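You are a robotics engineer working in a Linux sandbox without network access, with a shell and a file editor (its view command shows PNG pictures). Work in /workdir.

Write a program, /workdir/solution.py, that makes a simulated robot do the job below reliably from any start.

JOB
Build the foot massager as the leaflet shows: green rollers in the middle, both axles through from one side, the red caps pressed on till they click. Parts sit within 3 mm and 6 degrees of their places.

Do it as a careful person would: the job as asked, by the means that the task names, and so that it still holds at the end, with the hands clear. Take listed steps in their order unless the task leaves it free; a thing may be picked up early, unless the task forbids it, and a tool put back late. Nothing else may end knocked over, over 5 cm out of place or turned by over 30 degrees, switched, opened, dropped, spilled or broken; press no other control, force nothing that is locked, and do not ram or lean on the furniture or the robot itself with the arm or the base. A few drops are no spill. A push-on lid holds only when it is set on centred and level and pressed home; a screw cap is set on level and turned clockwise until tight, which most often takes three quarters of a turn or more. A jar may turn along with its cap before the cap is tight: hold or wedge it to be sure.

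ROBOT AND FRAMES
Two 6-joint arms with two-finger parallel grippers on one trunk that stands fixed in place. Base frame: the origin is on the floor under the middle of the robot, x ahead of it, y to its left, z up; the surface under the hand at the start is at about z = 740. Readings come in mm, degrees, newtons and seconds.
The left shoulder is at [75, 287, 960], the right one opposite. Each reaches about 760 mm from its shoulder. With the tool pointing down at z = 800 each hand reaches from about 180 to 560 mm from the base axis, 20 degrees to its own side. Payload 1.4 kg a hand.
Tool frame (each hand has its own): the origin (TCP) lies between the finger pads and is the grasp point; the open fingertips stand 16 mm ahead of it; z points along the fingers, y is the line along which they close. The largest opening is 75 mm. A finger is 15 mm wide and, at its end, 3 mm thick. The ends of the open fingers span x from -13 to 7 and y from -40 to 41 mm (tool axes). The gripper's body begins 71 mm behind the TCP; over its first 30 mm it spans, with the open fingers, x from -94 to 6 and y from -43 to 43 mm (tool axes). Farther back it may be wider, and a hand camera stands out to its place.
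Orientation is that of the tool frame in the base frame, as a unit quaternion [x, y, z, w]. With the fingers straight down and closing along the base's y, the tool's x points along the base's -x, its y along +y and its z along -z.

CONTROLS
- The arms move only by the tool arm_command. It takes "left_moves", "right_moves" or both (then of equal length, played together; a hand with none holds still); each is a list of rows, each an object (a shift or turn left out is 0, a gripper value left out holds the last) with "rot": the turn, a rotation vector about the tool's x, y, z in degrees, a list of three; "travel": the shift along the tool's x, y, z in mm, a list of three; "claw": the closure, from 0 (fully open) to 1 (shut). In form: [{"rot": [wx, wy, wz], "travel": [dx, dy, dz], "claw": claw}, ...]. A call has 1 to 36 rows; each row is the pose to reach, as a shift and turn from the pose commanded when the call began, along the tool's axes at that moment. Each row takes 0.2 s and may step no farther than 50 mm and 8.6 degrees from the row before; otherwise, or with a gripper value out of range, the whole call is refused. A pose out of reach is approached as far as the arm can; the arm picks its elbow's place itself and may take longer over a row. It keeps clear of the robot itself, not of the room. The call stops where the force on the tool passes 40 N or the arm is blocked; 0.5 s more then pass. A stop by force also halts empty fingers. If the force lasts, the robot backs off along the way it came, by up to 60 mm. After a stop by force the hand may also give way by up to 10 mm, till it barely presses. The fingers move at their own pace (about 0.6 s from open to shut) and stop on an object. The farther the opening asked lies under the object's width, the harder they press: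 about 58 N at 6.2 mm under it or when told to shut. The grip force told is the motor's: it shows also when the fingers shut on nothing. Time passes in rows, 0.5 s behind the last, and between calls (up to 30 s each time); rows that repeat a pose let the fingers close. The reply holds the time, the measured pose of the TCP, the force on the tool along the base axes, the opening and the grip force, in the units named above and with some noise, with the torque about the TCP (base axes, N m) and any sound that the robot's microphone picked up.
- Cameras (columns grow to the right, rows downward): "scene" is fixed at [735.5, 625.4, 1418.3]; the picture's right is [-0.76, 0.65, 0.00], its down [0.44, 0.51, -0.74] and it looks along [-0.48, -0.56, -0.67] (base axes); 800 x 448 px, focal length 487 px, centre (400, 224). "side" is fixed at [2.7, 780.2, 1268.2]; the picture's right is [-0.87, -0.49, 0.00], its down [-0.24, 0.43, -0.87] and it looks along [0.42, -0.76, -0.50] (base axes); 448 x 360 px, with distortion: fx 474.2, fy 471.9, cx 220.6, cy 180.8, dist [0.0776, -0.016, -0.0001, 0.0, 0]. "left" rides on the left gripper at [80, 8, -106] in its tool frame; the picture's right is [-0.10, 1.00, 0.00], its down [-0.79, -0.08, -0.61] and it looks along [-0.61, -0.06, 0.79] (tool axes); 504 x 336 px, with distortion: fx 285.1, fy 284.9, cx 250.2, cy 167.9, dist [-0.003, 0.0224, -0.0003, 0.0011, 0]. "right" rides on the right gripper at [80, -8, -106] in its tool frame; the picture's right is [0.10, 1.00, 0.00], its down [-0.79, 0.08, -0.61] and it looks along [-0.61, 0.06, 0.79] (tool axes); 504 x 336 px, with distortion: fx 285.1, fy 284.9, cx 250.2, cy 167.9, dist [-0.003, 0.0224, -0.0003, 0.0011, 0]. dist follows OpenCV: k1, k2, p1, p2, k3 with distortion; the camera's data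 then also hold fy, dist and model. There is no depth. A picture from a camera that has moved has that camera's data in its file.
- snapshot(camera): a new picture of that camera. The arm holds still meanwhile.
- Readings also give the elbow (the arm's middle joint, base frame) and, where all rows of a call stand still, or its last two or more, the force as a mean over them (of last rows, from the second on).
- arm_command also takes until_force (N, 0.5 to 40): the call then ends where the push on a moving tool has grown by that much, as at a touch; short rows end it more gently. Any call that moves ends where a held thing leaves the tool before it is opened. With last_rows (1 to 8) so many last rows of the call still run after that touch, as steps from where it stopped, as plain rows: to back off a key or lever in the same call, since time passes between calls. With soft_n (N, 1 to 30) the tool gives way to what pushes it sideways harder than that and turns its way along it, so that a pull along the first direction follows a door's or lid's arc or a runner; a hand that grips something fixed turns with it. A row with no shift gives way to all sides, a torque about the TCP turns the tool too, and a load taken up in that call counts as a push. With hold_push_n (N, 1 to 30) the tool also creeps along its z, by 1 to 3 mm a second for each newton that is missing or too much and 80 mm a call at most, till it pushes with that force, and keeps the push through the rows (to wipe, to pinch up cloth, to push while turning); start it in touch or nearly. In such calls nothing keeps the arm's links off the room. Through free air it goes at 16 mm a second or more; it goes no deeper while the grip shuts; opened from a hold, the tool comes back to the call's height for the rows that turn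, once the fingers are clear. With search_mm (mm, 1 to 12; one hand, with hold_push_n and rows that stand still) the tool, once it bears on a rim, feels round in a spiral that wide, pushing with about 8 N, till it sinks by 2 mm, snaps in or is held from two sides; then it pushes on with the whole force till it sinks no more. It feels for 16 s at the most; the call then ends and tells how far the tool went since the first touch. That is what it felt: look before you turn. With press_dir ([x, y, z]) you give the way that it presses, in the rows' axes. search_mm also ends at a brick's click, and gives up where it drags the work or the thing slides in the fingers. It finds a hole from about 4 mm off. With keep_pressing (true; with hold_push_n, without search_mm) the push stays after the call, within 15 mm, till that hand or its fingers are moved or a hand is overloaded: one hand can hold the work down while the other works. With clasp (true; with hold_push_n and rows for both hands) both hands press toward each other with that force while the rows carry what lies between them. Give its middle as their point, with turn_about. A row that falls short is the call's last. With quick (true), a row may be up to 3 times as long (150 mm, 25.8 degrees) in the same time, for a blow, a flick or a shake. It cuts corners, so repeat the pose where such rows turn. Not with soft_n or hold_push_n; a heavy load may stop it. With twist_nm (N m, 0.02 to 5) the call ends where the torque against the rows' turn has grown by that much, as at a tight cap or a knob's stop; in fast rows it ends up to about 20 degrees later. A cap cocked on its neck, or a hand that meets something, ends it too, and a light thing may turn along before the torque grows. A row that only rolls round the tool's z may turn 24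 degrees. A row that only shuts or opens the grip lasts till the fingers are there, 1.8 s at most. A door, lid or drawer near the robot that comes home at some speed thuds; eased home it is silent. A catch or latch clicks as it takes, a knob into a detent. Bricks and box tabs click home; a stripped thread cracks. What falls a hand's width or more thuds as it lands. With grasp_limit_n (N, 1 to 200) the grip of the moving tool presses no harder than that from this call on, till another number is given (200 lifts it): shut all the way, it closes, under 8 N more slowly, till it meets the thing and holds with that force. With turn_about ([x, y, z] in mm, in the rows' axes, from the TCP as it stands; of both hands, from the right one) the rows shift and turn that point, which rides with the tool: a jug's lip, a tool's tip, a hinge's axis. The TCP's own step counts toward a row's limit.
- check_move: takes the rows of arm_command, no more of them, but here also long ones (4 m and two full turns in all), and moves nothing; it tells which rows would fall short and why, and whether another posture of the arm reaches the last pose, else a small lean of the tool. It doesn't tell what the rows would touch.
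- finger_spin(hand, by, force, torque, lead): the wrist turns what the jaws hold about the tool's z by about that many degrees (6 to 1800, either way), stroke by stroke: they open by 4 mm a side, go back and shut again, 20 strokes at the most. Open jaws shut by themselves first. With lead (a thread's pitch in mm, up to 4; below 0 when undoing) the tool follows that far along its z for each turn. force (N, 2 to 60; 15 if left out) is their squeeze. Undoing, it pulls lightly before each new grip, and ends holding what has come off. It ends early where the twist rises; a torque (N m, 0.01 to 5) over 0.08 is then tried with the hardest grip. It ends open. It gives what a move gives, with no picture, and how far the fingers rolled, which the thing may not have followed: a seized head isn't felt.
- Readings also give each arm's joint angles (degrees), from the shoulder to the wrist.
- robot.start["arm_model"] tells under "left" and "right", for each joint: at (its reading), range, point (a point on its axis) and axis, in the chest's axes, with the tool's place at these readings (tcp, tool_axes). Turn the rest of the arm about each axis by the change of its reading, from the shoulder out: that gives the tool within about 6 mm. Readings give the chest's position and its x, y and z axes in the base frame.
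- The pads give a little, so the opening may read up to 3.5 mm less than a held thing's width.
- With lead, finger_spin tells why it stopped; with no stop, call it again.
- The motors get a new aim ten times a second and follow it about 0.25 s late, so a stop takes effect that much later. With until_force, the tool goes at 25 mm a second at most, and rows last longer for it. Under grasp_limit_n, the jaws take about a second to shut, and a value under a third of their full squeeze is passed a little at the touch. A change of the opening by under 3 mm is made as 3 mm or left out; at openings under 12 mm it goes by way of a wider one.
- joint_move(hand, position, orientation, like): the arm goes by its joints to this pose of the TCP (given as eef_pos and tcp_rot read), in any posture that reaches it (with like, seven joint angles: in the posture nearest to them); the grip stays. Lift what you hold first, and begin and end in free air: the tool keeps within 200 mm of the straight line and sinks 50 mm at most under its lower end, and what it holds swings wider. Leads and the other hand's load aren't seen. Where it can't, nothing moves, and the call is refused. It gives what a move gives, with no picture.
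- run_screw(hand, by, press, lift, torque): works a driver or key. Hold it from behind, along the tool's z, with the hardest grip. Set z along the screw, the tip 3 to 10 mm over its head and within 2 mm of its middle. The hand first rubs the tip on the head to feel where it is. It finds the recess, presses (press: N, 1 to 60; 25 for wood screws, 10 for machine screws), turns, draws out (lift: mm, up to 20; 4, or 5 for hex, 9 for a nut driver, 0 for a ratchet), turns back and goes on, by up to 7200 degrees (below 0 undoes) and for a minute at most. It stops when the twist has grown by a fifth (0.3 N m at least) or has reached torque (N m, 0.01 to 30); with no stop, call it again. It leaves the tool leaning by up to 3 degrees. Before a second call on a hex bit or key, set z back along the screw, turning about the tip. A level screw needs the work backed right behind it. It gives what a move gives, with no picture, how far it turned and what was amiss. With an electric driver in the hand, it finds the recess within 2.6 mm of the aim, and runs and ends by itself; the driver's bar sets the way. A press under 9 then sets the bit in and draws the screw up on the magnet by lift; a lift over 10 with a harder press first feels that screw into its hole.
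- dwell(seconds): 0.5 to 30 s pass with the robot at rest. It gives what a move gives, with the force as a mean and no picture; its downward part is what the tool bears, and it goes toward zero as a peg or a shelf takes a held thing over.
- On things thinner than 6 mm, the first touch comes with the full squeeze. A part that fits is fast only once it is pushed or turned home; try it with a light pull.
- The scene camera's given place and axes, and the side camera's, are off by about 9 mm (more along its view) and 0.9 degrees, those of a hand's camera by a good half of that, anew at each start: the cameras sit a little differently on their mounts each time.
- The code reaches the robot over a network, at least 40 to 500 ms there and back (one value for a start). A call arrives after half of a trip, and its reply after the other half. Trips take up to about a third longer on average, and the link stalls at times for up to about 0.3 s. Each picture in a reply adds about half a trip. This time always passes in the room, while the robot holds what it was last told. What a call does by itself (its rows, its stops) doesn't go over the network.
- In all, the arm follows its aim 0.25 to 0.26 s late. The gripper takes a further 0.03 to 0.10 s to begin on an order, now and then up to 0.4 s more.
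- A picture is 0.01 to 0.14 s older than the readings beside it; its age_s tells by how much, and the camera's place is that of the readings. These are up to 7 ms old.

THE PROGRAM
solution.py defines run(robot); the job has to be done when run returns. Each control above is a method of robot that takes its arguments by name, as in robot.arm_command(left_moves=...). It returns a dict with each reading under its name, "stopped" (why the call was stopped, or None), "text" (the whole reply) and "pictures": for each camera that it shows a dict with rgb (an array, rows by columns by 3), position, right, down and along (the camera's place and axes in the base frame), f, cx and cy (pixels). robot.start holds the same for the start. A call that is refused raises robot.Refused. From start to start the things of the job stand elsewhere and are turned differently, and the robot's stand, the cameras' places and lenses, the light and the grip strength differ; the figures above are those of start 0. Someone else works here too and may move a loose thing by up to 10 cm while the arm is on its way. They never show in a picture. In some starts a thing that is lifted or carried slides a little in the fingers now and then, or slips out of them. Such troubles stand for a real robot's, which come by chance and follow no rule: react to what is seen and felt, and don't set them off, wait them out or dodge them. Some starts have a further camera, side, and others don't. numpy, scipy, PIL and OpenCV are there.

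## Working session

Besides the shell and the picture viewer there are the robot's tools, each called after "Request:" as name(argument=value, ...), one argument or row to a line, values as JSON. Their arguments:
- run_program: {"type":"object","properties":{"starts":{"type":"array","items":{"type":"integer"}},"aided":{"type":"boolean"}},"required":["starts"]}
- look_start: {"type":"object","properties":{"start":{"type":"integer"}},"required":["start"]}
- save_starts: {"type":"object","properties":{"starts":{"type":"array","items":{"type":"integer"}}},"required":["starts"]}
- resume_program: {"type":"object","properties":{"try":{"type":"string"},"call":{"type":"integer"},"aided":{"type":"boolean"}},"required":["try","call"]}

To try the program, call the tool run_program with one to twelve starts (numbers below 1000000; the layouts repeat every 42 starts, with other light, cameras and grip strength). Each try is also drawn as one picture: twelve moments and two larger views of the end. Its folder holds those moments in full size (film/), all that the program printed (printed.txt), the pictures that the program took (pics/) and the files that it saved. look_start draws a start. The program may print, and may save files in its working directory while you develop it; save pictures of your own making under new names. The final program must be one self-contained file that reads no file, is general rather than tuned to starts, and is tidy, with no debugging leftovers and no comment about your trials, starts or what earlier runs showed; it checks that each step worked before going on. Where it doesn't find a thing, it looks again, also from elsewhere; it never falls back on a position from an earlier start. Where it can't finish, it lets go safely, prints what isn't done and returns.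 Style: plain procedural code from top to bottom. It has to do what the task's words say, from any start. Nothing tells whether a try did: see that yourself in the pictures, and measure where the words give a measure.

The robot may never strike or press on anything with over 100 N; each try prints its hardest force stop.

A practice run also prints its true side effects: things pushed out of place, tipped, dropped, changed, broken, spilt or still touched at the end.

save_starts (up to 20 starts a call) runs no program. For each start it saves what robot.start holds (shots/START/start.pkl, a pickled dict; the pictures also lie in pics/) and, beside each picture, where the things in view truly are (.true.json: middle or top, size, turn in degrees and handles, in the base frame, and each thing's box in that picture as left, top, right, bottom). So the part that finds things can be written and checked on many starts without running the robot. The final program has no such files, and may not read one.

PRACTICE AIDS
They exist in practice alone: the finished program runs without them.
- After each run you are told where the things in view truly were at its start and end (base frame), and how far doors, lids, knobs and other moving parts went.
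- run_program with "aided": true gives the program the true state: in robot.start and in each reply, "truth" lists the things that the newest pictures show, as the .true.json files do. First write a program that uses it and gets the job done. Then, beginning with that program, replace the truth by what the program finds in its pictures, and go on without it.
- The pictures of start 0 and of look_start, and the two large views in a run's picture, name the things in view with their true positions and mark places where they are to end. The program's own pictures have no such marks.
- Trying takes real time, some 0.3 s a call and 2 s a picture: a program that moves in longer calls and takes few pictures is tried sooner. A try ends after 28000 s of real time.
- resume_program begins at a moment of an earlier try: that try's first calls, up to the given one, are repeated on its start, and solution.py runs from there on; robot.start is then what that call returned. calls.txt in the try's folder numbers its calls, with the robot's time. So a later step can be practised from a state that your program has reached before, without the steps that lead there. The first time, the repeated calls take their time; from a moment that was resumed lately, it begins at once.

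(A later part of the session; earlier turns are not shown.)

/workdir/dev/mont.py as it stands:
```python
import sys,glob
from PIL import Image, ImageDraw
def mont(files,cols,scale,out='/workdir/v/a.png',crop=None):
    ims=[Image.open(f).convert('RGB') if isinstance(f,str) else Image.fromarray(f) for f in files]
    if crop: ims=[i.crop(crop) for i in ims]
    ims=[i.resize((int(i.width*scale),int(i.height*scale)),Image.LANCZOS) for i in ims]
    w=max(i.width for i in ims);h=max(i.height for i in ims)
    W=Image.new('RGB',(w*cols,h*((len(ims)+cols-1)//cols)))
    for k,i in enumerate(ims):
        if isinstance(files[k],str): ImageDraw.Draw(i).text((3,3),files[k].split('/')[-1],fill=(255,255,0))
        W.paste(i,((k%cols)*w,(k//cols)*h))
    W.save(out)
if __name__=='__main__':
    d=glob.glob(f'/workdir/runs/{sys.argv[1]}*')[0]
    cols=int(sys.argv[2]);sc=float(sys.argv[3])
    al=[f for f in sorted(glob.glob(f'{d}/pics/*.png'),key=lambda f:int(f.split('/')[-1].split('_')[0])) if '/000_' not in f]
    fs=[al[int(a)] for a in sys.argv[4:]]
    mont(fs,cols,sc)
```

```bash
cd /workdir; cat src/h_frame.py src/i_handling.py; cat dev/ed.py; cat lg
```

```text
# ---------------------------------------------------------------- grips and the place of work

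# The tool's pose on a level part. The axle is held with the camera on the side of its tip, and the
# cap high up, above the slats of its cradle.
HOLD = {"brown": shift(-5, 0, 5) @ downward(0, 20), "green": shift(-5, 0, 5) @ downward(0, 20),
        "cap": shift(-7.5, 0, 11.5) @ downward(0, 35), "axle": shift(-12, 0, 7) @ downward(180, -15)}
BACKING = shift(-18, 0, 6) @ downward(0, 35)     # on the head of a seated axle
WORKER = {"brown": "right", "green": "right", "cap": "right", "axle": "left"}
LEANS = (0, 8, -8, 16, -16, 24, -24, 32, -32)
ROWS = (1, -1)
ROLLERS = ("brown", "green")
OUTER_SEAT = 41.5
AXLE_TRAVEL = SHAFT_LENGTH + 18
FOOTPRINT = np.array([(x, y, 0) for x in np.linspace(-76, 76, 9) for y in np.linspace(-70, 70, 9)])
CORRIDOR = np.array([(x, y, 0) for x in np.arange(-280, -76, 12) for y in np.linspace(-53, 53, 9)])


def seat(kind, row, x=0.0):
    """A part's place in the frame, whose x is the way that the axles go in. x shifts the part along it."""
    if kind == "axle":
        return shift(x - CHEEK_OUT, row * ROW, BORE)
    if kind == "cap":
        return shift(x + CHEEK_OUT + CAP_LENGTH / 2, row * ROW, BORE) @ turn(z=180)
    return shift(x, row * ROW, BORE - 1) @ turn(z=180)


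def best_lean(hand, places, hold, gap=None, bodies=()):
    """The least roll about a part's axis with which the hand can hold it at all these places, or None."""
    for room in (9, 3):
        for lean in LEANS:
            tools = [place @ turn(x=lean) @ hold for place in places]
            joints = [joints_for(hand, each) for each in tools]
            if any(q is None or joint_room(hand, q) < room for q in joints):
                continue
            points = np.vstack([apply(each, hand_points(gap or 45)) for each in tools])
            if clear_of_leaflet(points) and points[:, 2].min() > TABLE_Z and clearance(points, bodies) > 0:
                return lean
    return None


def lean_at(hand, seats, hold, gap=None, bodies=()):
    lean = best_lean(hand, [world["frame"] @ each for each in seats], hold, gap, bodies)
    if lean is None:
        raise Mishap("the " + hand + " hand has no room at the frame")
    return lean


def within_reach(frame, spare):
    """Whether the hands can fit every part with the frame standing there, with some lean to spare."""
    jobs = [("right", "brown", HOLD["brown"], OUTER_SEAT, -OUTER_SEAT, 16),
            ("left", "axle", HOLD["axle"], -AXLE_TRAVEL - 10, 10, 32),
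            ("right", "cap", HOLD["cap"], 40, -10, 24), ("left", "axle", BACKING, -25, 10, 32)]
    for (hand, kind, hold, first, last, most), row in itertools.product(jobs, ROWS):
        lean = best_lean(hand, [frame @ seat(kind, row, x) for x in (first, last)], hold)
        if lean is None or abs(lean) > max(most - spare, 16):
            return False
    return True


def obstacles():
    """A map of the distance to the tray, the rack, the leaflet and the loose parts."""
    layer = np.minimum(world["stock"], world["leaflet"] - 10)
    for part in world["parts"]:
        shaft = [(apply(place_of(part), (x, 0, 0)), 4) for x in range(0, 171, 8) if part["kind"] == "axle"]
        for point, radius in [(middle_of(part), 1.2 * RADIUS[part["kind"]])] + shaft:
            layer = np.minimum(layer, norm(GRID - point[:2], axis=2) - radius)
    return layer


def work_cost(frames):
    """How unsuitable places of the frame are: far from the shoulders, askew, or cramped."""
    def placed(points):
        return points @ frames[:, :3, :3].transpose(0, 2, 1) + frames[:, None, :3, 3]

    layer = obstacles()
    rim = on_map(world["room"], placed(0.8 * FOOTPRINT)).min(1)
    room, corridor = (on_map(layer, placed(points), 99).min(1) for points in (FOOTPRINT, CORRIDOR))
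    cost = (wrap(np.arctan2(frames[:, 1, 0], frames[:, 0, 0]) / RAD + 95) / 20) ** 2
    for hand, xs in (("left", (-100, -270)), ("right", (-20, 100))):
        ends = placed(np.array([(x, row * ROW, 0) for x in xs for row in ROWS]))
        cost += (np.maximum(norm(ends[..., :2] - arms[hand]["points"][0, :2], axis=2).max(1) - 380, 0) / 70) ** 2
    cost += sum((np.maximum(ample - have, 0) / 15) ** 2 for ample, have in ((50, rim), (35, room), (28, corridor)))
    return np.where((rim > 5) & (room > 6) & (corridor > 4), cost, np.inf)


def choose_work_place():
    frames = np.array([on_table(x, y, yaw) for x in range(280, 620, 10) for y in range(-120, 240, 10)
                       for yaw in range(-130, -69, 5)])
    cost = work_cost(frames)
    for i in np.argsort(cost)[:min(300, np.isfinite(cost).sum())]:
        if within_reach(frames[i], 8):
            say("work place", frames[i][:2, 3], yaw_of(frames[i]), cost[i], cost.min())  #D
            return frames[i]
    raise Mishap("there is no place to work within reach of both hands")


# ---------------------------------------------------------------- moving the frame

CHEEK_HOLDS = [shift(side * (CHEEK_IN + CHEEK_OUT) / 2, 0, 40) @ downward(heading, pitch)
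               for side in (1, -1) for heading in (90, -90) for pitch in (0, 15, 30, -15)]


def carry_plan(goal):
    """A hand, its hold on a cheek and the frame's places on the way to the goal, or to a halt before it."""
    start, room = world["frame"], obstacles()
    spin = wrap(yaw_of(goal) - yaw_of(start), 180)
    for shifted, turned in ((1, 1), (1, 0.5), (0.5, 0.5), (1, 0), (0.5, 0)):
        for whole, delay in itertools.product((spin, spin - 180 * np.sign(spin)), (1, 3)):
            places = [flat(*(start[:3, 3] + (goal - start)[:3, 3] * shifted * share),
                           yaw_of(start) + whole * turned * share ** delay) for share in np.linspace(0, 1, 9)]
            footprints = np.array([apply(place, FOOTPRINT) for place in places])
            least = min(12, on_map(world["leaflet"], footprints[0]).min() - 3)
            if on_map(world["leaflet"], footprints).min() < least or on_map(room, footprints[-1]).min() < 6:
                continue
            if on_map(world["room"], apply(places[-1], 0.8 * FOOTPRINT)).min() < 5:
                continue
            lift = shift(z=14 if on_map(room, footprints[1:]).min() > 8 else 62)
            places = [start] + [lift @ place for place in places] + places[-1:]
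            options = []
            for hand, hold in itertools.product(HANDS, CHEEK_HOLDS):
                tools = [place @ hold for place in [shift(z=45) @ start, *places, shift(z=45) @ places[-1]]]
                joints = list(itertools.takewhile(lambda q: q is not None, (joints_for(hand, each) for each in tools)))
                if len(joints) == len(tools) and all(clear_of_leaflet(apply(each, hand_points(45))) for each in tools):
                    options.append((min(15, *(joint_room(hand, q) for q in joints)) - 25 * hold[2, 2], hand, hold))
            if options:
                say("carry", shifted, turned, whole, delay, lift[2, 3], max(options, key=lambda option: option[0])[:2], max(options, key=lambda option: option[0])[2][:3, 2])  #D
                return *max(options, key=lambda option: option[0])[1:], places
    raise Mishap("neither hand can move the frame")


def touched_frame(place=None):
    """The frame may have moved: the next pictures tell afresh where it stands."""
    add_stand(world["frame"] if place is None else place)


def see_frame(hand, heading=None):
    """Look at the frame, from further sides if need be, and over the whole table at last."""
    park(OTHER[hand])
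    middle = apply(world["frame"], (0, 0, 25))
    heading = bearing(hand, middle) if heading is None else heading
    for swerve, tilt, distance in ((0, 25, 270), (40, 20, 380), (-40, 20, 380)):
        view = look(hand, middle, heading + swerve, tilt, distance)
        if view and take_in_frame(view):
            return view
    if not find_frame(survey(hand) + survey(OTHER[hand])):
        raise Mishap("the frame is not to be seen")
    raise Mishap("the frame has moved far")


def carry_frame(goal):
    hand, hold, places = carry_plan(goal)
    see_frame(hand, yaw_of(places[0] @ hold @ turn(y=180)))
    if max(np.divide(gap_between(places[0], world["frame"]), (15, 8))) > 1:
        return
    grasp = world["frame"] @ hold
    travel(hand, shift(z=45) @ grasp)
    set_gap(hand, 50)
    settle(hand, shift(z=45) @ grasp, 2)
    touched_frame()
    if creep(hand, grasp, 15) and shut(hand, CHEEK_OUT - CHEEK_IN):
        path = [arms[hand]["q"]]
        for place in places[1:-1]:
            path += line(hand, path[-1], place @ hold, 20)
        if follow(hand, path[1:], touching=True):
            move(hand, shift(z=-1.5) @ places[-1] @ hold, 3, touching=True)
        else:
            move(hand, pose(tool(hand)[:3, :3], np.r_[tool(hand)[:2, 3], grasp[2, 3]]), 4, touching=True)
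        say("carried", arms[hand]["gap"], to_step(inv(places[-1] @ hold) @ tool(hand)))  #D
        touched_frame(tool(hand) @ inv(hold))
    set_gap(hand, 50)
    move(hand, shift(z=45) @ tool(hand), touching=True)
    set_gap(hand, 75)
    see_frame(hand)


def face_frame():
    """Call that way the frame's x which leads to the robot's right."""
    if world["frame"][1, 0] > 0:
        touched_frame(world["frame"] @ turn(z=180))


def place_frame():
    """Bring the frame to where both hands can work on it."""
    goal = choose_work_place()
    for _ in range(6):
        face_frame()
        now, best = work_cost(np.array([world["frame"], goal]))
        say("frame at", world["stands"][-1], "cost", now, best)  #D
        if now < best + 1.5 and within_reach(world["frame"], 0):
            return
        carry_frame(goal)
    raise Mishap("the frame doesn't come to the place of work")


# ---------------------------------------------------------------- taking parts

OPENING = {"brown": 62, "green": 62, "cap": 40, "axle": 40}
ROLLER_GAP = 53     # the opening with which the fingers fit between the rows


def shut(hand, width):
    """Shut the fingers and tell whether they hold something of this width."""
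    set_gap(hand, 0)
    say("shut", hand, arms[hand]["gap"])  #D
    return width - 7 < arms[hand]["gap"] < width + 5


def loose(kind):
    return [part for part in world["parts"] if part["kind"] == kind and "seat" not in part]


def search(kind, hand, near):
    """Look for loose parts round a point, then over the whole table."""
    park(OTHER[hand])
    target = (*near[:2], TABLE_Z + 20)
    views = [look(hand, target, bearing(hand, near) + swerve, 20, 360) for swerve in (-60, 0, 60)]
    register([view for view in views if view], kind)
    count = sum(part["kind"] == kind for part in world["parts"])
    if count < (4 if kind == "brown" else 2):
        register(survey(hand) + survey(OTHER[hand]), kind)


def grasp_for(hand, part):
    """The part's pose, turned and rolled as the hand can best take it, or None."""
    kind = part["kind"]
    ways = [part["place"]] + [part["place"] @ turn(z=180)] * (kind in ("brown", "green"))
    for place in sorted(ways, key=lambda way: way[:3, 0] @ world["frame"][:3, 0]):
        lean = best_lean(hand, [place @ shift(z=z) for z in (0, 60)], HOLD[kind], OPENING[kind], things(part))
        if lean is not None:
            return place @ turn(x=lean)
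    return None


def check_hold(hand):
    held = arms[hand]["held"]
    if arms[hand]["gap"] < 2 * RADIUS[held["kind"]] - 7:
        raise Mishap("the " + held["kind"] + " part has slipped out")


def held_place(hand):
    return tool(hand) @ arms[hand]["held"]["grip"]


def hand_bodies(hand):
    return [(tool(hand), fingers(arms[hand]["gap"])), (tool(hand), PALM)]


def sight_held(hand, views):
    """Measure how the held part lies in the fingers, in which it may have slid or swivelled."""
    check_hold(hand)
    dump("held", views, hand=hand)  #D
    held = arms[hand]["held"]
    blockers = things() + hand_bodies(hand)
    fits = []
    spread = [0.3, 0.3, 4, 0.01, 1, 0.5] if views[0]["hand"] == hand else [3, 1.5, 3, 0.01, 3, 1.2]
    for droop in (0, 4, -4, 8, -8, 12, -12, 17, -17, 22, 28, 34):
        guess = tool(hand) @ turn(y=droop * np.sign(held["grip"][1, 1])) @ held["grip"]
        fits.append(fit_part(views, guess, held["kind"], spread, blockers, ([12, 8, 5], [4, 3, 2])))
        found = fits[-1]  #D
        say("held seen", droop, len(views), found["agree"], found["share"], found["sure"], to_step(inv(held_place(hand)) @ found["place"]))  #D
        if fits[-1]["sure"] == len(views) and fits[-1]["share"] > 0.72:
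            break
    found = max(fits, key=lambda each: each["agree"] * each["share"] * (1.25 if each is fits[0] else 1))
    for i, view in enumerate(views): show(view, [(found["place"], held["shape"])], f"held{i}", gripper_of(view) + blockers)  #D
    if not found["sure"]:
        raise Mishap("the " + held["kind"] + " part is not to be seen in the hand")
    held["grip"] = inv(tool(hand)) @ found["place"]


def fetch(kind):
    """Take a loose part of this kind, after a close look from two sides."""
    hand = WORKER[kind]
    arm = arms[hand]
    if arm["held"]:
        return
    park(OTHER[hand])
    if not loose(kind):
        search(kind, hand, world["frame"][:3, 3])
    parts = sorted(loose(kind), key=lambda part: norm(middle_of(part) - world["frame"][:3, 3]))
    part, place = next(((part, place) for part in parts for place in [grasp_for(hand, part)] if place is not None),
                       (None, None))
    if part is None:
        raise Mishap("there is no " + kind + " part that the hand can take")
    middle = middle_of(part)
    set_gap(hand, OPENING[kind])
    across = min((yaw_of(place) + 90, yaw_of(place) - 90), key=lambda yaw: abs(wrap(yaw - bearing(hand, middle))))
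    views = [look(hand, middle, across, 30, 210)]
    travel(hand, place @ shift(z=60) @ HOLD[kind])
    views = [view for view in views + [snap(hand)] if view]
    lying = level(place)
    found = fit_part(views, slide(views[-1], lying, SHAPES[kind], 14)[0], kind, [6, 6, 4, 0.01, 1, 8], things(part))
    say("close look", kind, found["agree"], found["share"], found["sure"], to_step(inv(lying) @ found["place"]))  #D
    for i, view in enumerate(views): show(view, [(found["place"], SHAPES[kind])], f"look{i}")  #D
    if found["sure"] < len(views):
        search(kind, hand, middle)
        raise Mishap("the " + kind + " part isn't where it was")
    part["place"] = found["place"]
    if kind == "cap" and hollow(views[-1], found["place"] @ turn(z=180) @ shift(x=CAP_LENGTH / 2)):
        part["place"] = found["place"] @ turn(z=180)
        raise Mishap("the cap lies the other way round")
    place = found["place"] @ inv(lying) @ place
    grasp = place @ HOLD[kind]
    move(hand, place @ shift(z=24) @ HOLD[kind])
    settle(hand, place @ shift(z=24) @ HOLD[kind], 1.5)
    if creep(hand, grasp, 9):
        settle(hand, grasp, 1.0 if kind == "cap" else 1.5, tries=5)
    taken = shut(hand, 2 * RADIUS[kind])
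    offset = apply(inv(tool(hand)), place[:3, 3]) * [1, 0, 1]
    say("grasped", to_step(inv(place) @ tool(hand) @ inv(HOLD[kind])))  #D
    if not taken or not creep(hand, place @ shift(z=10) @ HOLD[kind], 11, 6):
        set_gap(hand, OPENING[kind])
        move(hand, place @ shift(z=60) @ HOLD[kind], touching=True)
        search(kind, hand, middle)
        raise Mishap("the " + kind + " part hasn't come up with the fingers")
    world["parts"] = [other for other in world["parts"] if other is not part]
    arm["held"] = dict(kind=kind, shape=SHAPES[kind], grip=pose(inv(HOLD[kind])[:3, :3], offset))
    move(hand, raised(hand, tool(hand)), touching=True)
    check_hold(hand)


def release(hand, gap, way):
    """Open the fingers to a gap and draw the hand off by this shift."""
    set_gap(hand, gap)
    arms[hand]["held"] = None
    move(hand, shift(*way) @ tool(hand), 8, touching=True)


def sub(f,a,b,n=1):
    f='/workdir/'+f
    s=open(f).read(); assert s.count(a)>=1,(f,a); open(f,'w').write(s.replace(a,b) if n==0 else s.replace(a,b,n))
def redef(f,name,new):
    """replace a top-level def"""
    import re
    f='/workdir/'+f;s=open(f).read();a=s.index('def '+name+'(')
    m=re.search(r'\n\n\n(?=\S)',s[a:]);b=a+m.start() if m else len(s.rstrip())
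    open(f,'w').write(s[:a]+new.strip('\n')+s[b:] if new.strip() else s[:a]+s[b+3:])
#!/bin/bash
# lg [prefix] : print the log of a run without the trivial lines
if [ -n "$1" ]; then d=$(ls -d /workdir/runs/$1*/ | tail -1); else d=$(ls -d /workdir/runs/*/ | tail -1); fi
echo $d; cut -c1-190 $d/log.txt | grep -v -e 'settle [a-z]* \[[0-9.]*\]$' -e CHECKPOINT -e '~~~' -e '   identify'
```

```bash
cd /workdir; ./lg 023 | tail -70; grep -n -B3 -A3 "heard" runs/023*/texts.txt | cut -c1-200 | head -60; grep -h "heard" runs/*/texts.txt | sort | uniq -c
```

```text
[473 756s] held seen -12 2 15 0.94 1 [  1.2   0.4   0.6  -0.  -11.1   0.1]
[473 756s] held seen 17 2 16 1.00 1 [ 0.6 -1.5  0.8 -0.  16.  -0. ]
[473 756s] held seen -17 2 13 0.87 1 [  1.4   0.7   0.4  -0.  -16.1   0.1]
[473 756s] held seen 22 2 5 0.33 0 [-4.9 -0.  -1.8  0.  22.   0. ]
[473 756s] held seen 28 2 0 0.00 0 [-6.3  0.  -1.9 -0.  28.   0. ]
[473 756s] held seen 34 2 0 0.00 0 [-7.8  0.  -1.9 -0.  34.   0. ]
[473 756s] TRUTH frame [335.0, -6.0, 767.0] 254.0 stee[ -1.8 -33.8  35. ] stee[-2.1 32.7 35. ] axle[116.3  33.4  65. ]
[475 759s] frame seen left 135 0.94 [-0.6 -1.2 -0.   0.1 -0.2 -0.1]
[475 759s] head 40 1.00 [-1.2  0.  -0.  -0.  -0.   0. ]
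[477 762s]    settle left [1.7 0.4]
[479 764s]    settle left [4.7 1.5]
[482 768s]    settle left [1.7 0.8]
[483 769s] shut left 20.70
[485 772s]    settle right [1.2 0.8]
[487 773s] cap on 17 True [ 0.9  1.2  0.2 -0.1 -0.1  0. ] frame [335.0, -6.0, 767.0] 254.0 stee[ -2.  -32.8  35. ] stee[-1.1 33.  36. ] axle[104.2  32.   35. ]
[489 774s] cap on 13 True [ 0.5  0.4  0.1 -0.1 -0.1  0.1] frame [335.0, -6.0, 767.0] 254.0 stee[ -2.  -32.8  35. ] stee[-1.1 33.  36. ] axle[99.8 32.8 35. ]
[491 775s] cap on 9 True [ 0.4 -0.4  0.9  0.  -0.   0. ] frame [335.0, -6.0, 767.0] 254.0 stee[ -2.  -32.8  35. ] stee[-1.4 33.9 36. ] axle[96.7 32.9 35. ]
[492 776s] squeeze 4 True [ 1.2 -0.3  0.4  0.1 -0.1 -0.1] [-3.1  0.2  1.7  0.1  0.7  0.2] 0.00 [-0.4, 2.8, 0.0] [-0.1, -2.4, -2.2]
[493 776s]        frame [335.0, -6.0, 767.0] 254.0 stee[ -2.  -32.8  35. ] stee[-1.4 33.9 36. ] axle[93.5 33.1 36. ]
[494 778s] squeeze 6 True [ 3.4 -1.7  0.6  0.1 -0.1 -0.4] [-5.9 -0.5  2.2  0.5  0.6  0.6] 4.11 [0.6, 5.3, 0.8] [-2.2, -3.8, -2.8]
[495 778s]        frame [334.0, -8.0, 767.0] 253.0 stee[ -2.4 -33.2  35. ] stee[-2.7 32.6 36. ] axle[87.8 34.2 37. ]
[496 779s] squeeze 8 True [ 4.2 -1.2  0.8  0.2 -0.1 -0.4] [-6.9 -0.4  2.1  0.3  0.1  0.2] 9.19 [4.3, 5.6, 0.0] [-4.1, -7.5, -1.5]
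[497 779s]        frame [334.0, -8.0, 767.0] 253.0 stee[ -2.4 -33.2  35. ] stee[-3.  33.6 36. ] axle[87.8 34.2 37. ]
[498 780s] squeeze 10 True [ 4.6 -1.1  0.5  0.2 -0.  -0.4] [-7.2  0.3  2.1  0.1 -0.7 -0.1] 11.05 [1.9, 8.9, -0.4] [-4.9, -9.9, -0.9]
[499 780s]        frame [334.0, -8.0, 767.0] 253.0 stee[ -2.4 -33.2  35. ] stee[-3.  33.6 36. ] axle[87.8 34.2 36. ]89
[500 782s] squeeze 12 True [ 5.4 -1.1  0.2  0.3  0.1 -0.4] [-7.7  0.1  1.9  0.4 -0.9 -0.1] 11.91 [0.4, 11.7, 0.0] [-1.8, -7.6, -2.0]
[501 782s]        frame [334.0, -8.0, 767.0] 253.0 stee[ -2.4 -33.2  35. ] stee[-3.  33.6 36. ] axle[87.8 34.2 36. ]88
[502 783s] squeeze 14 True [ 5.8 -1.  -0.1  0.3  0.2 -0.4] [-8.1  0.4  1.9  0.4 -0.9 -0.2] 13.37 [3.4, 12.7, 0.0] [-4.2, -9.7, 0.2]
[503 783s]        frame [334.0, -8.0, 767.0] 253.0 stee[ -2.4 -33.2  35. ] stee[-3.  33.6 36. ] axle[87.8 34.2 36. ]88
[504 784s] squeeze 16 True [ 6.1 -1.1  0.2  0.3  0.2 -0.5] [-8.5  0.7  2.2  0.5 -0.8 -0.2] 14.06 [2.1, 13.5, -0.6] [-5.2, -11.7, 0.5]
[505 784s]        frame [334.0, -8.0, 767.0] 253.0 stee[ -2.4 -33.2  35. ] stee[-3.  33.6 36. ] axle[87.8 34.2 36. ]88
[506 785s] squeeze 18 True [ 6.8 -0.7  0.1  0.4  0.3 -0.4] [-9.1  0.8  2.4  0.4 -0.7 -0.1] 14.80 [2.8, 15.8, 0.1] [-7.7, -14.1, 0.4]
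[507 785s]        frame [334.0, -8.0, 767.0] 253.0 stee[ -2.4 -33.2  35. ] stee[-3.  33.6 36. ] axle[87.8 34.2 36. ]88
[508 787s] TEXT ['heard: snap']
[508 787s] squeeze 20 True [ 7.2 -0.6 -0.3  0.5  0.5 -0.5] [-10.4   1.3   2.4   0.4  -0.5  -0.2] 16.08 [5.0, 16.7, -0.8] [-8.1, -15.7, 1.0]
[509 787s]        frame [334.0, -8.0, 767.0] 253.0 stee[ -2.4 -33.2  35. ] stee[-3.  33.6 36. ] axle[86.9 33.9 36. ]89
[510 788s] squeeze 22 True [ 7.6 -0.3 -1.2  0.4  0.8 -0.3] [-11.    1.3   3.    0.4  -0.5  -0.2] 17.76 [4.6, 18.5, -0.2] [-8.2, -18.7, 0.4]
[511 788s]        frame [334.0, -8.0, 767.0] 253.0 stee[ -2.4 -33.2  35. ] stee[-3.  33.6 36. ] axle[86.9 33.9 36. ]89
[512 789s] squeeze 24 True [ 7.9  0.2 -0.8  0.5  0.7 -0.4] [-11.6   1.7   2.9   0.1  -0.7  -0.2] 18.78 [8.1, 17.9, -1.2] [-8.7, -22.5, 1.9]
[513 789s]        frame [334.0, -8.0, 767.0] 253.0 stee[ -2.4 -33.2  35. ] stee[-3.  33.6 36. ] axle[86.9 33.9 36. ]88
[514 790s] squeeze 26 True [ 8.3  0.  -1.2  0.6  0.9 -0.4] [-12.    1.8   2.7   0.1  -0.6  -0.3] 19.67 [5.1, 19.4, 0.5] [-9.2, -22.9, 2.5]
[515 790s]        frame [334.0, -8.0, 767.0] 253.0 stee[ -2.4 -33.2  35. ] stee[-3.  33.6 36. ] axle[86.9 33.9 36. ]88
[516 792s] squeeze 28 True [ 9.2  0.4 -1.2  0.6  0.8 -0.4] [-12.5   2.    2.8   0.1  -0.6  -0.3] 20.59 [6.7, 21.8, 1.4] [-10.1, -25.2, 3.2]
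[517 792s]        frame [334.0, -8.0, 767.0] 253.0 stee[ -2.4 -33.2  35. ] stee[-3.  33.6 36. ] axle[86.9 33.9 36. ]88
[518 793s] squeeze 30 True [ 9.6  0.3 -1.   0.7  0.8 -0.5] [-13.    1.8   2.9   0.2  -0.5  -0.3] 21.87 [7.9, 23.1, 0.4] [-8.5, -27.5, 3.9]
[519 793s]        frame [334.0, -8.0, 767.0] 253.0 stee[ -2.4 -33.2  35. ] stee[-3.  33.6 36. ] axle[86.9 33.9 36. ]88
[520 794s] squeeze 32 True [10.2  0.9 -0.2  0.8  0.7 -0.4] [-13.4   1.9   3.    0.2  -0.5  -0.3] 22.81 [10.6, 24.2, 0.0] [-11.4, -29.5, 3.4]
[521 794s]        frame [334.0, -8.0, 767.0] 253.0 stee[ -2.4 -33.2  35. ] stee[-3.  33.6 36. ] axle[86.9 33.9 36. ]89
[522 796s] TEXT ['heard: pop', 'stops so far: 1', 'stopped in row 2 (left hand): the arm was blocked (hand on something outside); the commanded pose is now the measured one']
[522 796s] HALT stopped in row 2 (left hand): the arm was blocked (hand on something outside); the commanded pose is now the measured one []
[522 796s] squeeze 34 False [ 3.4 -3.8 -9.3  0.4  2.8 -0.9] [-6.  -1.1  0.1 -0.3 -2.9 -0.4] 23.80 [1.2, 2.2, 2.0] [-0.6, 0.0, -1.0]
[523 796s]        frame [334.0, -8.0, 767.0] 253.0 stee[ -2.4 -33.2  35. ] stee[-3.  33.6 35. ] axle[87.8 34.2 36. ]88
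[524 798s] TEXT ['stops so far: 1']
[525 798s] clicked False frame [334.0, -8.0, 767.0] 253.0 stee[ -2.4 -33.2  35. ] stee[-3.  33.6 35. ] axle[87.8 34.2 36. ]88
[526 800s] TEXT ['stops so far: 1']
[527 801s] TEXT ['stops so far: 1']
[528 802s] TEXT ['stops so far: 1']
[529 803s] TEXT ['stops so far: 1']
[530 804s] TEXT ['stops so far: 1']
[531 806s] TEXT ['stops so far: 1']
[531 806s] Traceback (most recent call last):
  File "solution.py", line 1823, in run
    step(); say("TRUTH", truth_local()); checkpoint(name)
  File "solution.py", line 1809, in <lambda>
    yield f"cap{row}", lambda: press_cap(row)
  File "solution.py", line 1703, in press_cap
    raise Mishap("the cap hasn't clicked")
<run_path>.Mishap: the cap hasn't clicked

[531 806s] real 172.50
950-right joints allow a turn about the tool's z of: [160.0, -80.0]
951-chest position: [0.0, -0.1, 959.8]
952-chest axes: [[1.0, 0.0, 0.0], [0.0, 1.0, 0.0], [0.0, 0.0, 1.0]]
953:heard: snap
954---- 509
955-taken
956---- 510
--
1119-right joints allow a turn about the tool's z of: [160.0, -80.0]
1120-chest position: [0.0, -0.0, 959.8]
1121-chest axes: [[1.0, 0.0001, 0.0], [-0.0001, 1.0, -0.0001], [0.0, 0.0001, 1.0]]
1122:heard: pop
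1123-stops so far: 1
1124-stopped in row 2 (left hand): the arm was blocked (hand on something outside); the commanded pose is now the measured one
1125---- 523
      1 heard: pop
      1 heard: snap
```

```bash
cd /workdir; ls runs/023*/ | head -40; ./lg 023 | head -40; python3 -c "
import sys; sys.path.insert(0,'dev')
from mont import mont; import glob
mont(sorted(glob.glob('runs/023*/o473_held*.jpg')),2,1.0)"
```

```text
calls.txt
d473_held.pkl
film
film.png
log.txt
o455_look0.jpg
o455_look1.jpg
o473_held0.jpg
o473_held1.jpg
o475_head.jpg
pics
printed.txt
solution.py
state_failed.pkl
texts.txt
/workdir/runs/023_start0/
[451 721s]    look right 0 0 0 1
[455 729s] close look cap 83 0.99 2 [-0.2 -7.4 -0.2 -0.  -0.1 -0. ]
[455 729s]    hollow 67.922714 67.922714
[464 740s]    settle right [1.9 2.6 1.6 3.3 1.3 0.4]
[465 741s] shut right 21.10
[465 741s] grasped [ 0.5  0.8  0.2 -0.1 -0.1  0.1]
[469 748s] frame seen right 116 0.90 [ 0.8  0.4  1.2  0.3  0.2 -0.1]
[469 748s]    look left 0 12 0 1
[471 752s]    look left 0 0 0 1
[473 756s] frame seen left 100 0.82 [-0.1  0.1  0.1 -0.5  0.1  0. ]
[473 756s] frame seen left 98 0.88 [ 0.7 -0.6 -0.8  0.2 -0.4 -0.1]
[473 756s] held seen 0 2 16 1.00 1 [ 1.  -0.5  1.1 -0.  -0.1  0. ]
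[473 756s] held seen 4 2 16 1.00 1 [ 0.9 -0.8  1.1  0.   3.6  0. ]
[473 756s] held seen -4 2 16 1.00 1 [ 1.1 -0.2  1.  -0.  -3.7  0.1]
[473 756s] held seen 8 2 15 1.00 1 [ 0.8 -1.   1.1 -0.   7.2 -0. ]
[473 756s] held seen -8 2 15 1.00 1 [ 1.2  0.1  0.8 -0.  -7.3  0.1]
[473 756s] held seen 12 2 16 1.00 1 [ 0.7 -1.3  1.1 -0.  10.9 -0.1]
[473 756s] held seen -12 2 15 0.94 1 [  1.2   0.4   0.6  -0.  -11.1   0.1]
[473 756s] held seen 17 2 16 1.00 1 [ 0.6 -1.5  0.8 -0.  16.  -0. ]
[473 756s] held seen -17 2 13 0.87 1 [  1.4   0.7   0.4  -0.  -16.1   0.1]
[473 756s] held seen 22 2 5 0.33 0 [-4.9 -0.  -1.8  0.  22.   0. ]
[473 756s] held seen 28 2 0 0.00 0 [-6.3  0.  -1.9 -0.  28.   0. ]
[473 756s] held seen 34 2 0 0.00 0 [-7.8  0.  -1.9 -0.  34.   0. ]
[473 756s] TRUTH frame [335.0, -6.0, 767.0] 254.0 stee[ -1.8 -33.8  35. ] stee[-2.1 32.7 35. ] axle[116.3  33.4  65. ]
[475 759s] frame seen left 135 0.94 [-0.6 -1.2 -0.   0.1 -0.2 -0.1]
[475 759s] head 40 1.00 [-1.2  0.  -0.  -0.  -0.   0. ]
[477 762s]    settle left [1.7 0.4]
[479 764s]    settle left [4.7 1.5]
[482 768s]    settle left [1.7 0.8]
[483 769s] shut left 20.70
[485 772s]    settle right [1.2 0.8]
[487 773s] cap on 17 True [ 0.9  1.2  0.2 -0.1 -0.1  0. ] frame [335.0, -6.0, 767.0] 254.0 stee[ -2.  -32.8  35. ] stee[-1.1 33.  36. ] axle[104.2  32.   35. ]
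[489 774s] cap on 13 True [ 0.5  0.4  0.1 -0.1 -0.1  0.1] frame [335.0, -6.0, 767.0] 254.0 stee[ -2.  -32.8  35. ] stee[-1.1 33.  36. ] axle[99.8 32.8 35. ]
[491 775s] cap on 9 True [ 0.4 -0.4  0.9  0.  -0.   0. ] frame [335.0, -6.0, 767.0] 254.0 stee[ -2.  -32.8  35. ] stee[-1.4 33.9 36. ] axle[96.7 32.9 35. ]
[492 776s] squeeze 4 True [ 1.2 -0.3  0.4  0.1 -0.1 -0.1] [-3.1  0.2  1.7  0.1  0.7  0.2] 0.00 [-0.4, 2.8, 0.0] [-0.1, -2.4, -2.2]
[493 776s]        frame [335.0, -6.0, 767.0] 254.0 stee[ -2.  -32.8  35. ] stee[-1.4 33.9 36. ] axle[93.5 33.1 36. ]
[494 778s] squeeze 6 True [ 3.4 -1.7  0.6  0.1 -0.1 -0.4] [-5.9 -0.5  2.2  0.5  0.6  0.6] 4.11 [0.6, 5.3, 0.8] [-2.2, -3.8, -2.8]
[495 778s]        frame [334.0, -8.0, 767.0] 253.0 stee[ -2.4 -33.2  35. ] stee[-2.7 32.6 36. ] axle[87.8 34.2 37. ]
[496 779s] squeeze 8 True [ 4.2 -1.2  0.8  0.2 -0.1 -0.4] [-6.9 -0.4  2.1  0.3  0.1  0.2] 9.19 [4.3, 5.6, 0.0] [-4.1, -7.5, -1.5]
```

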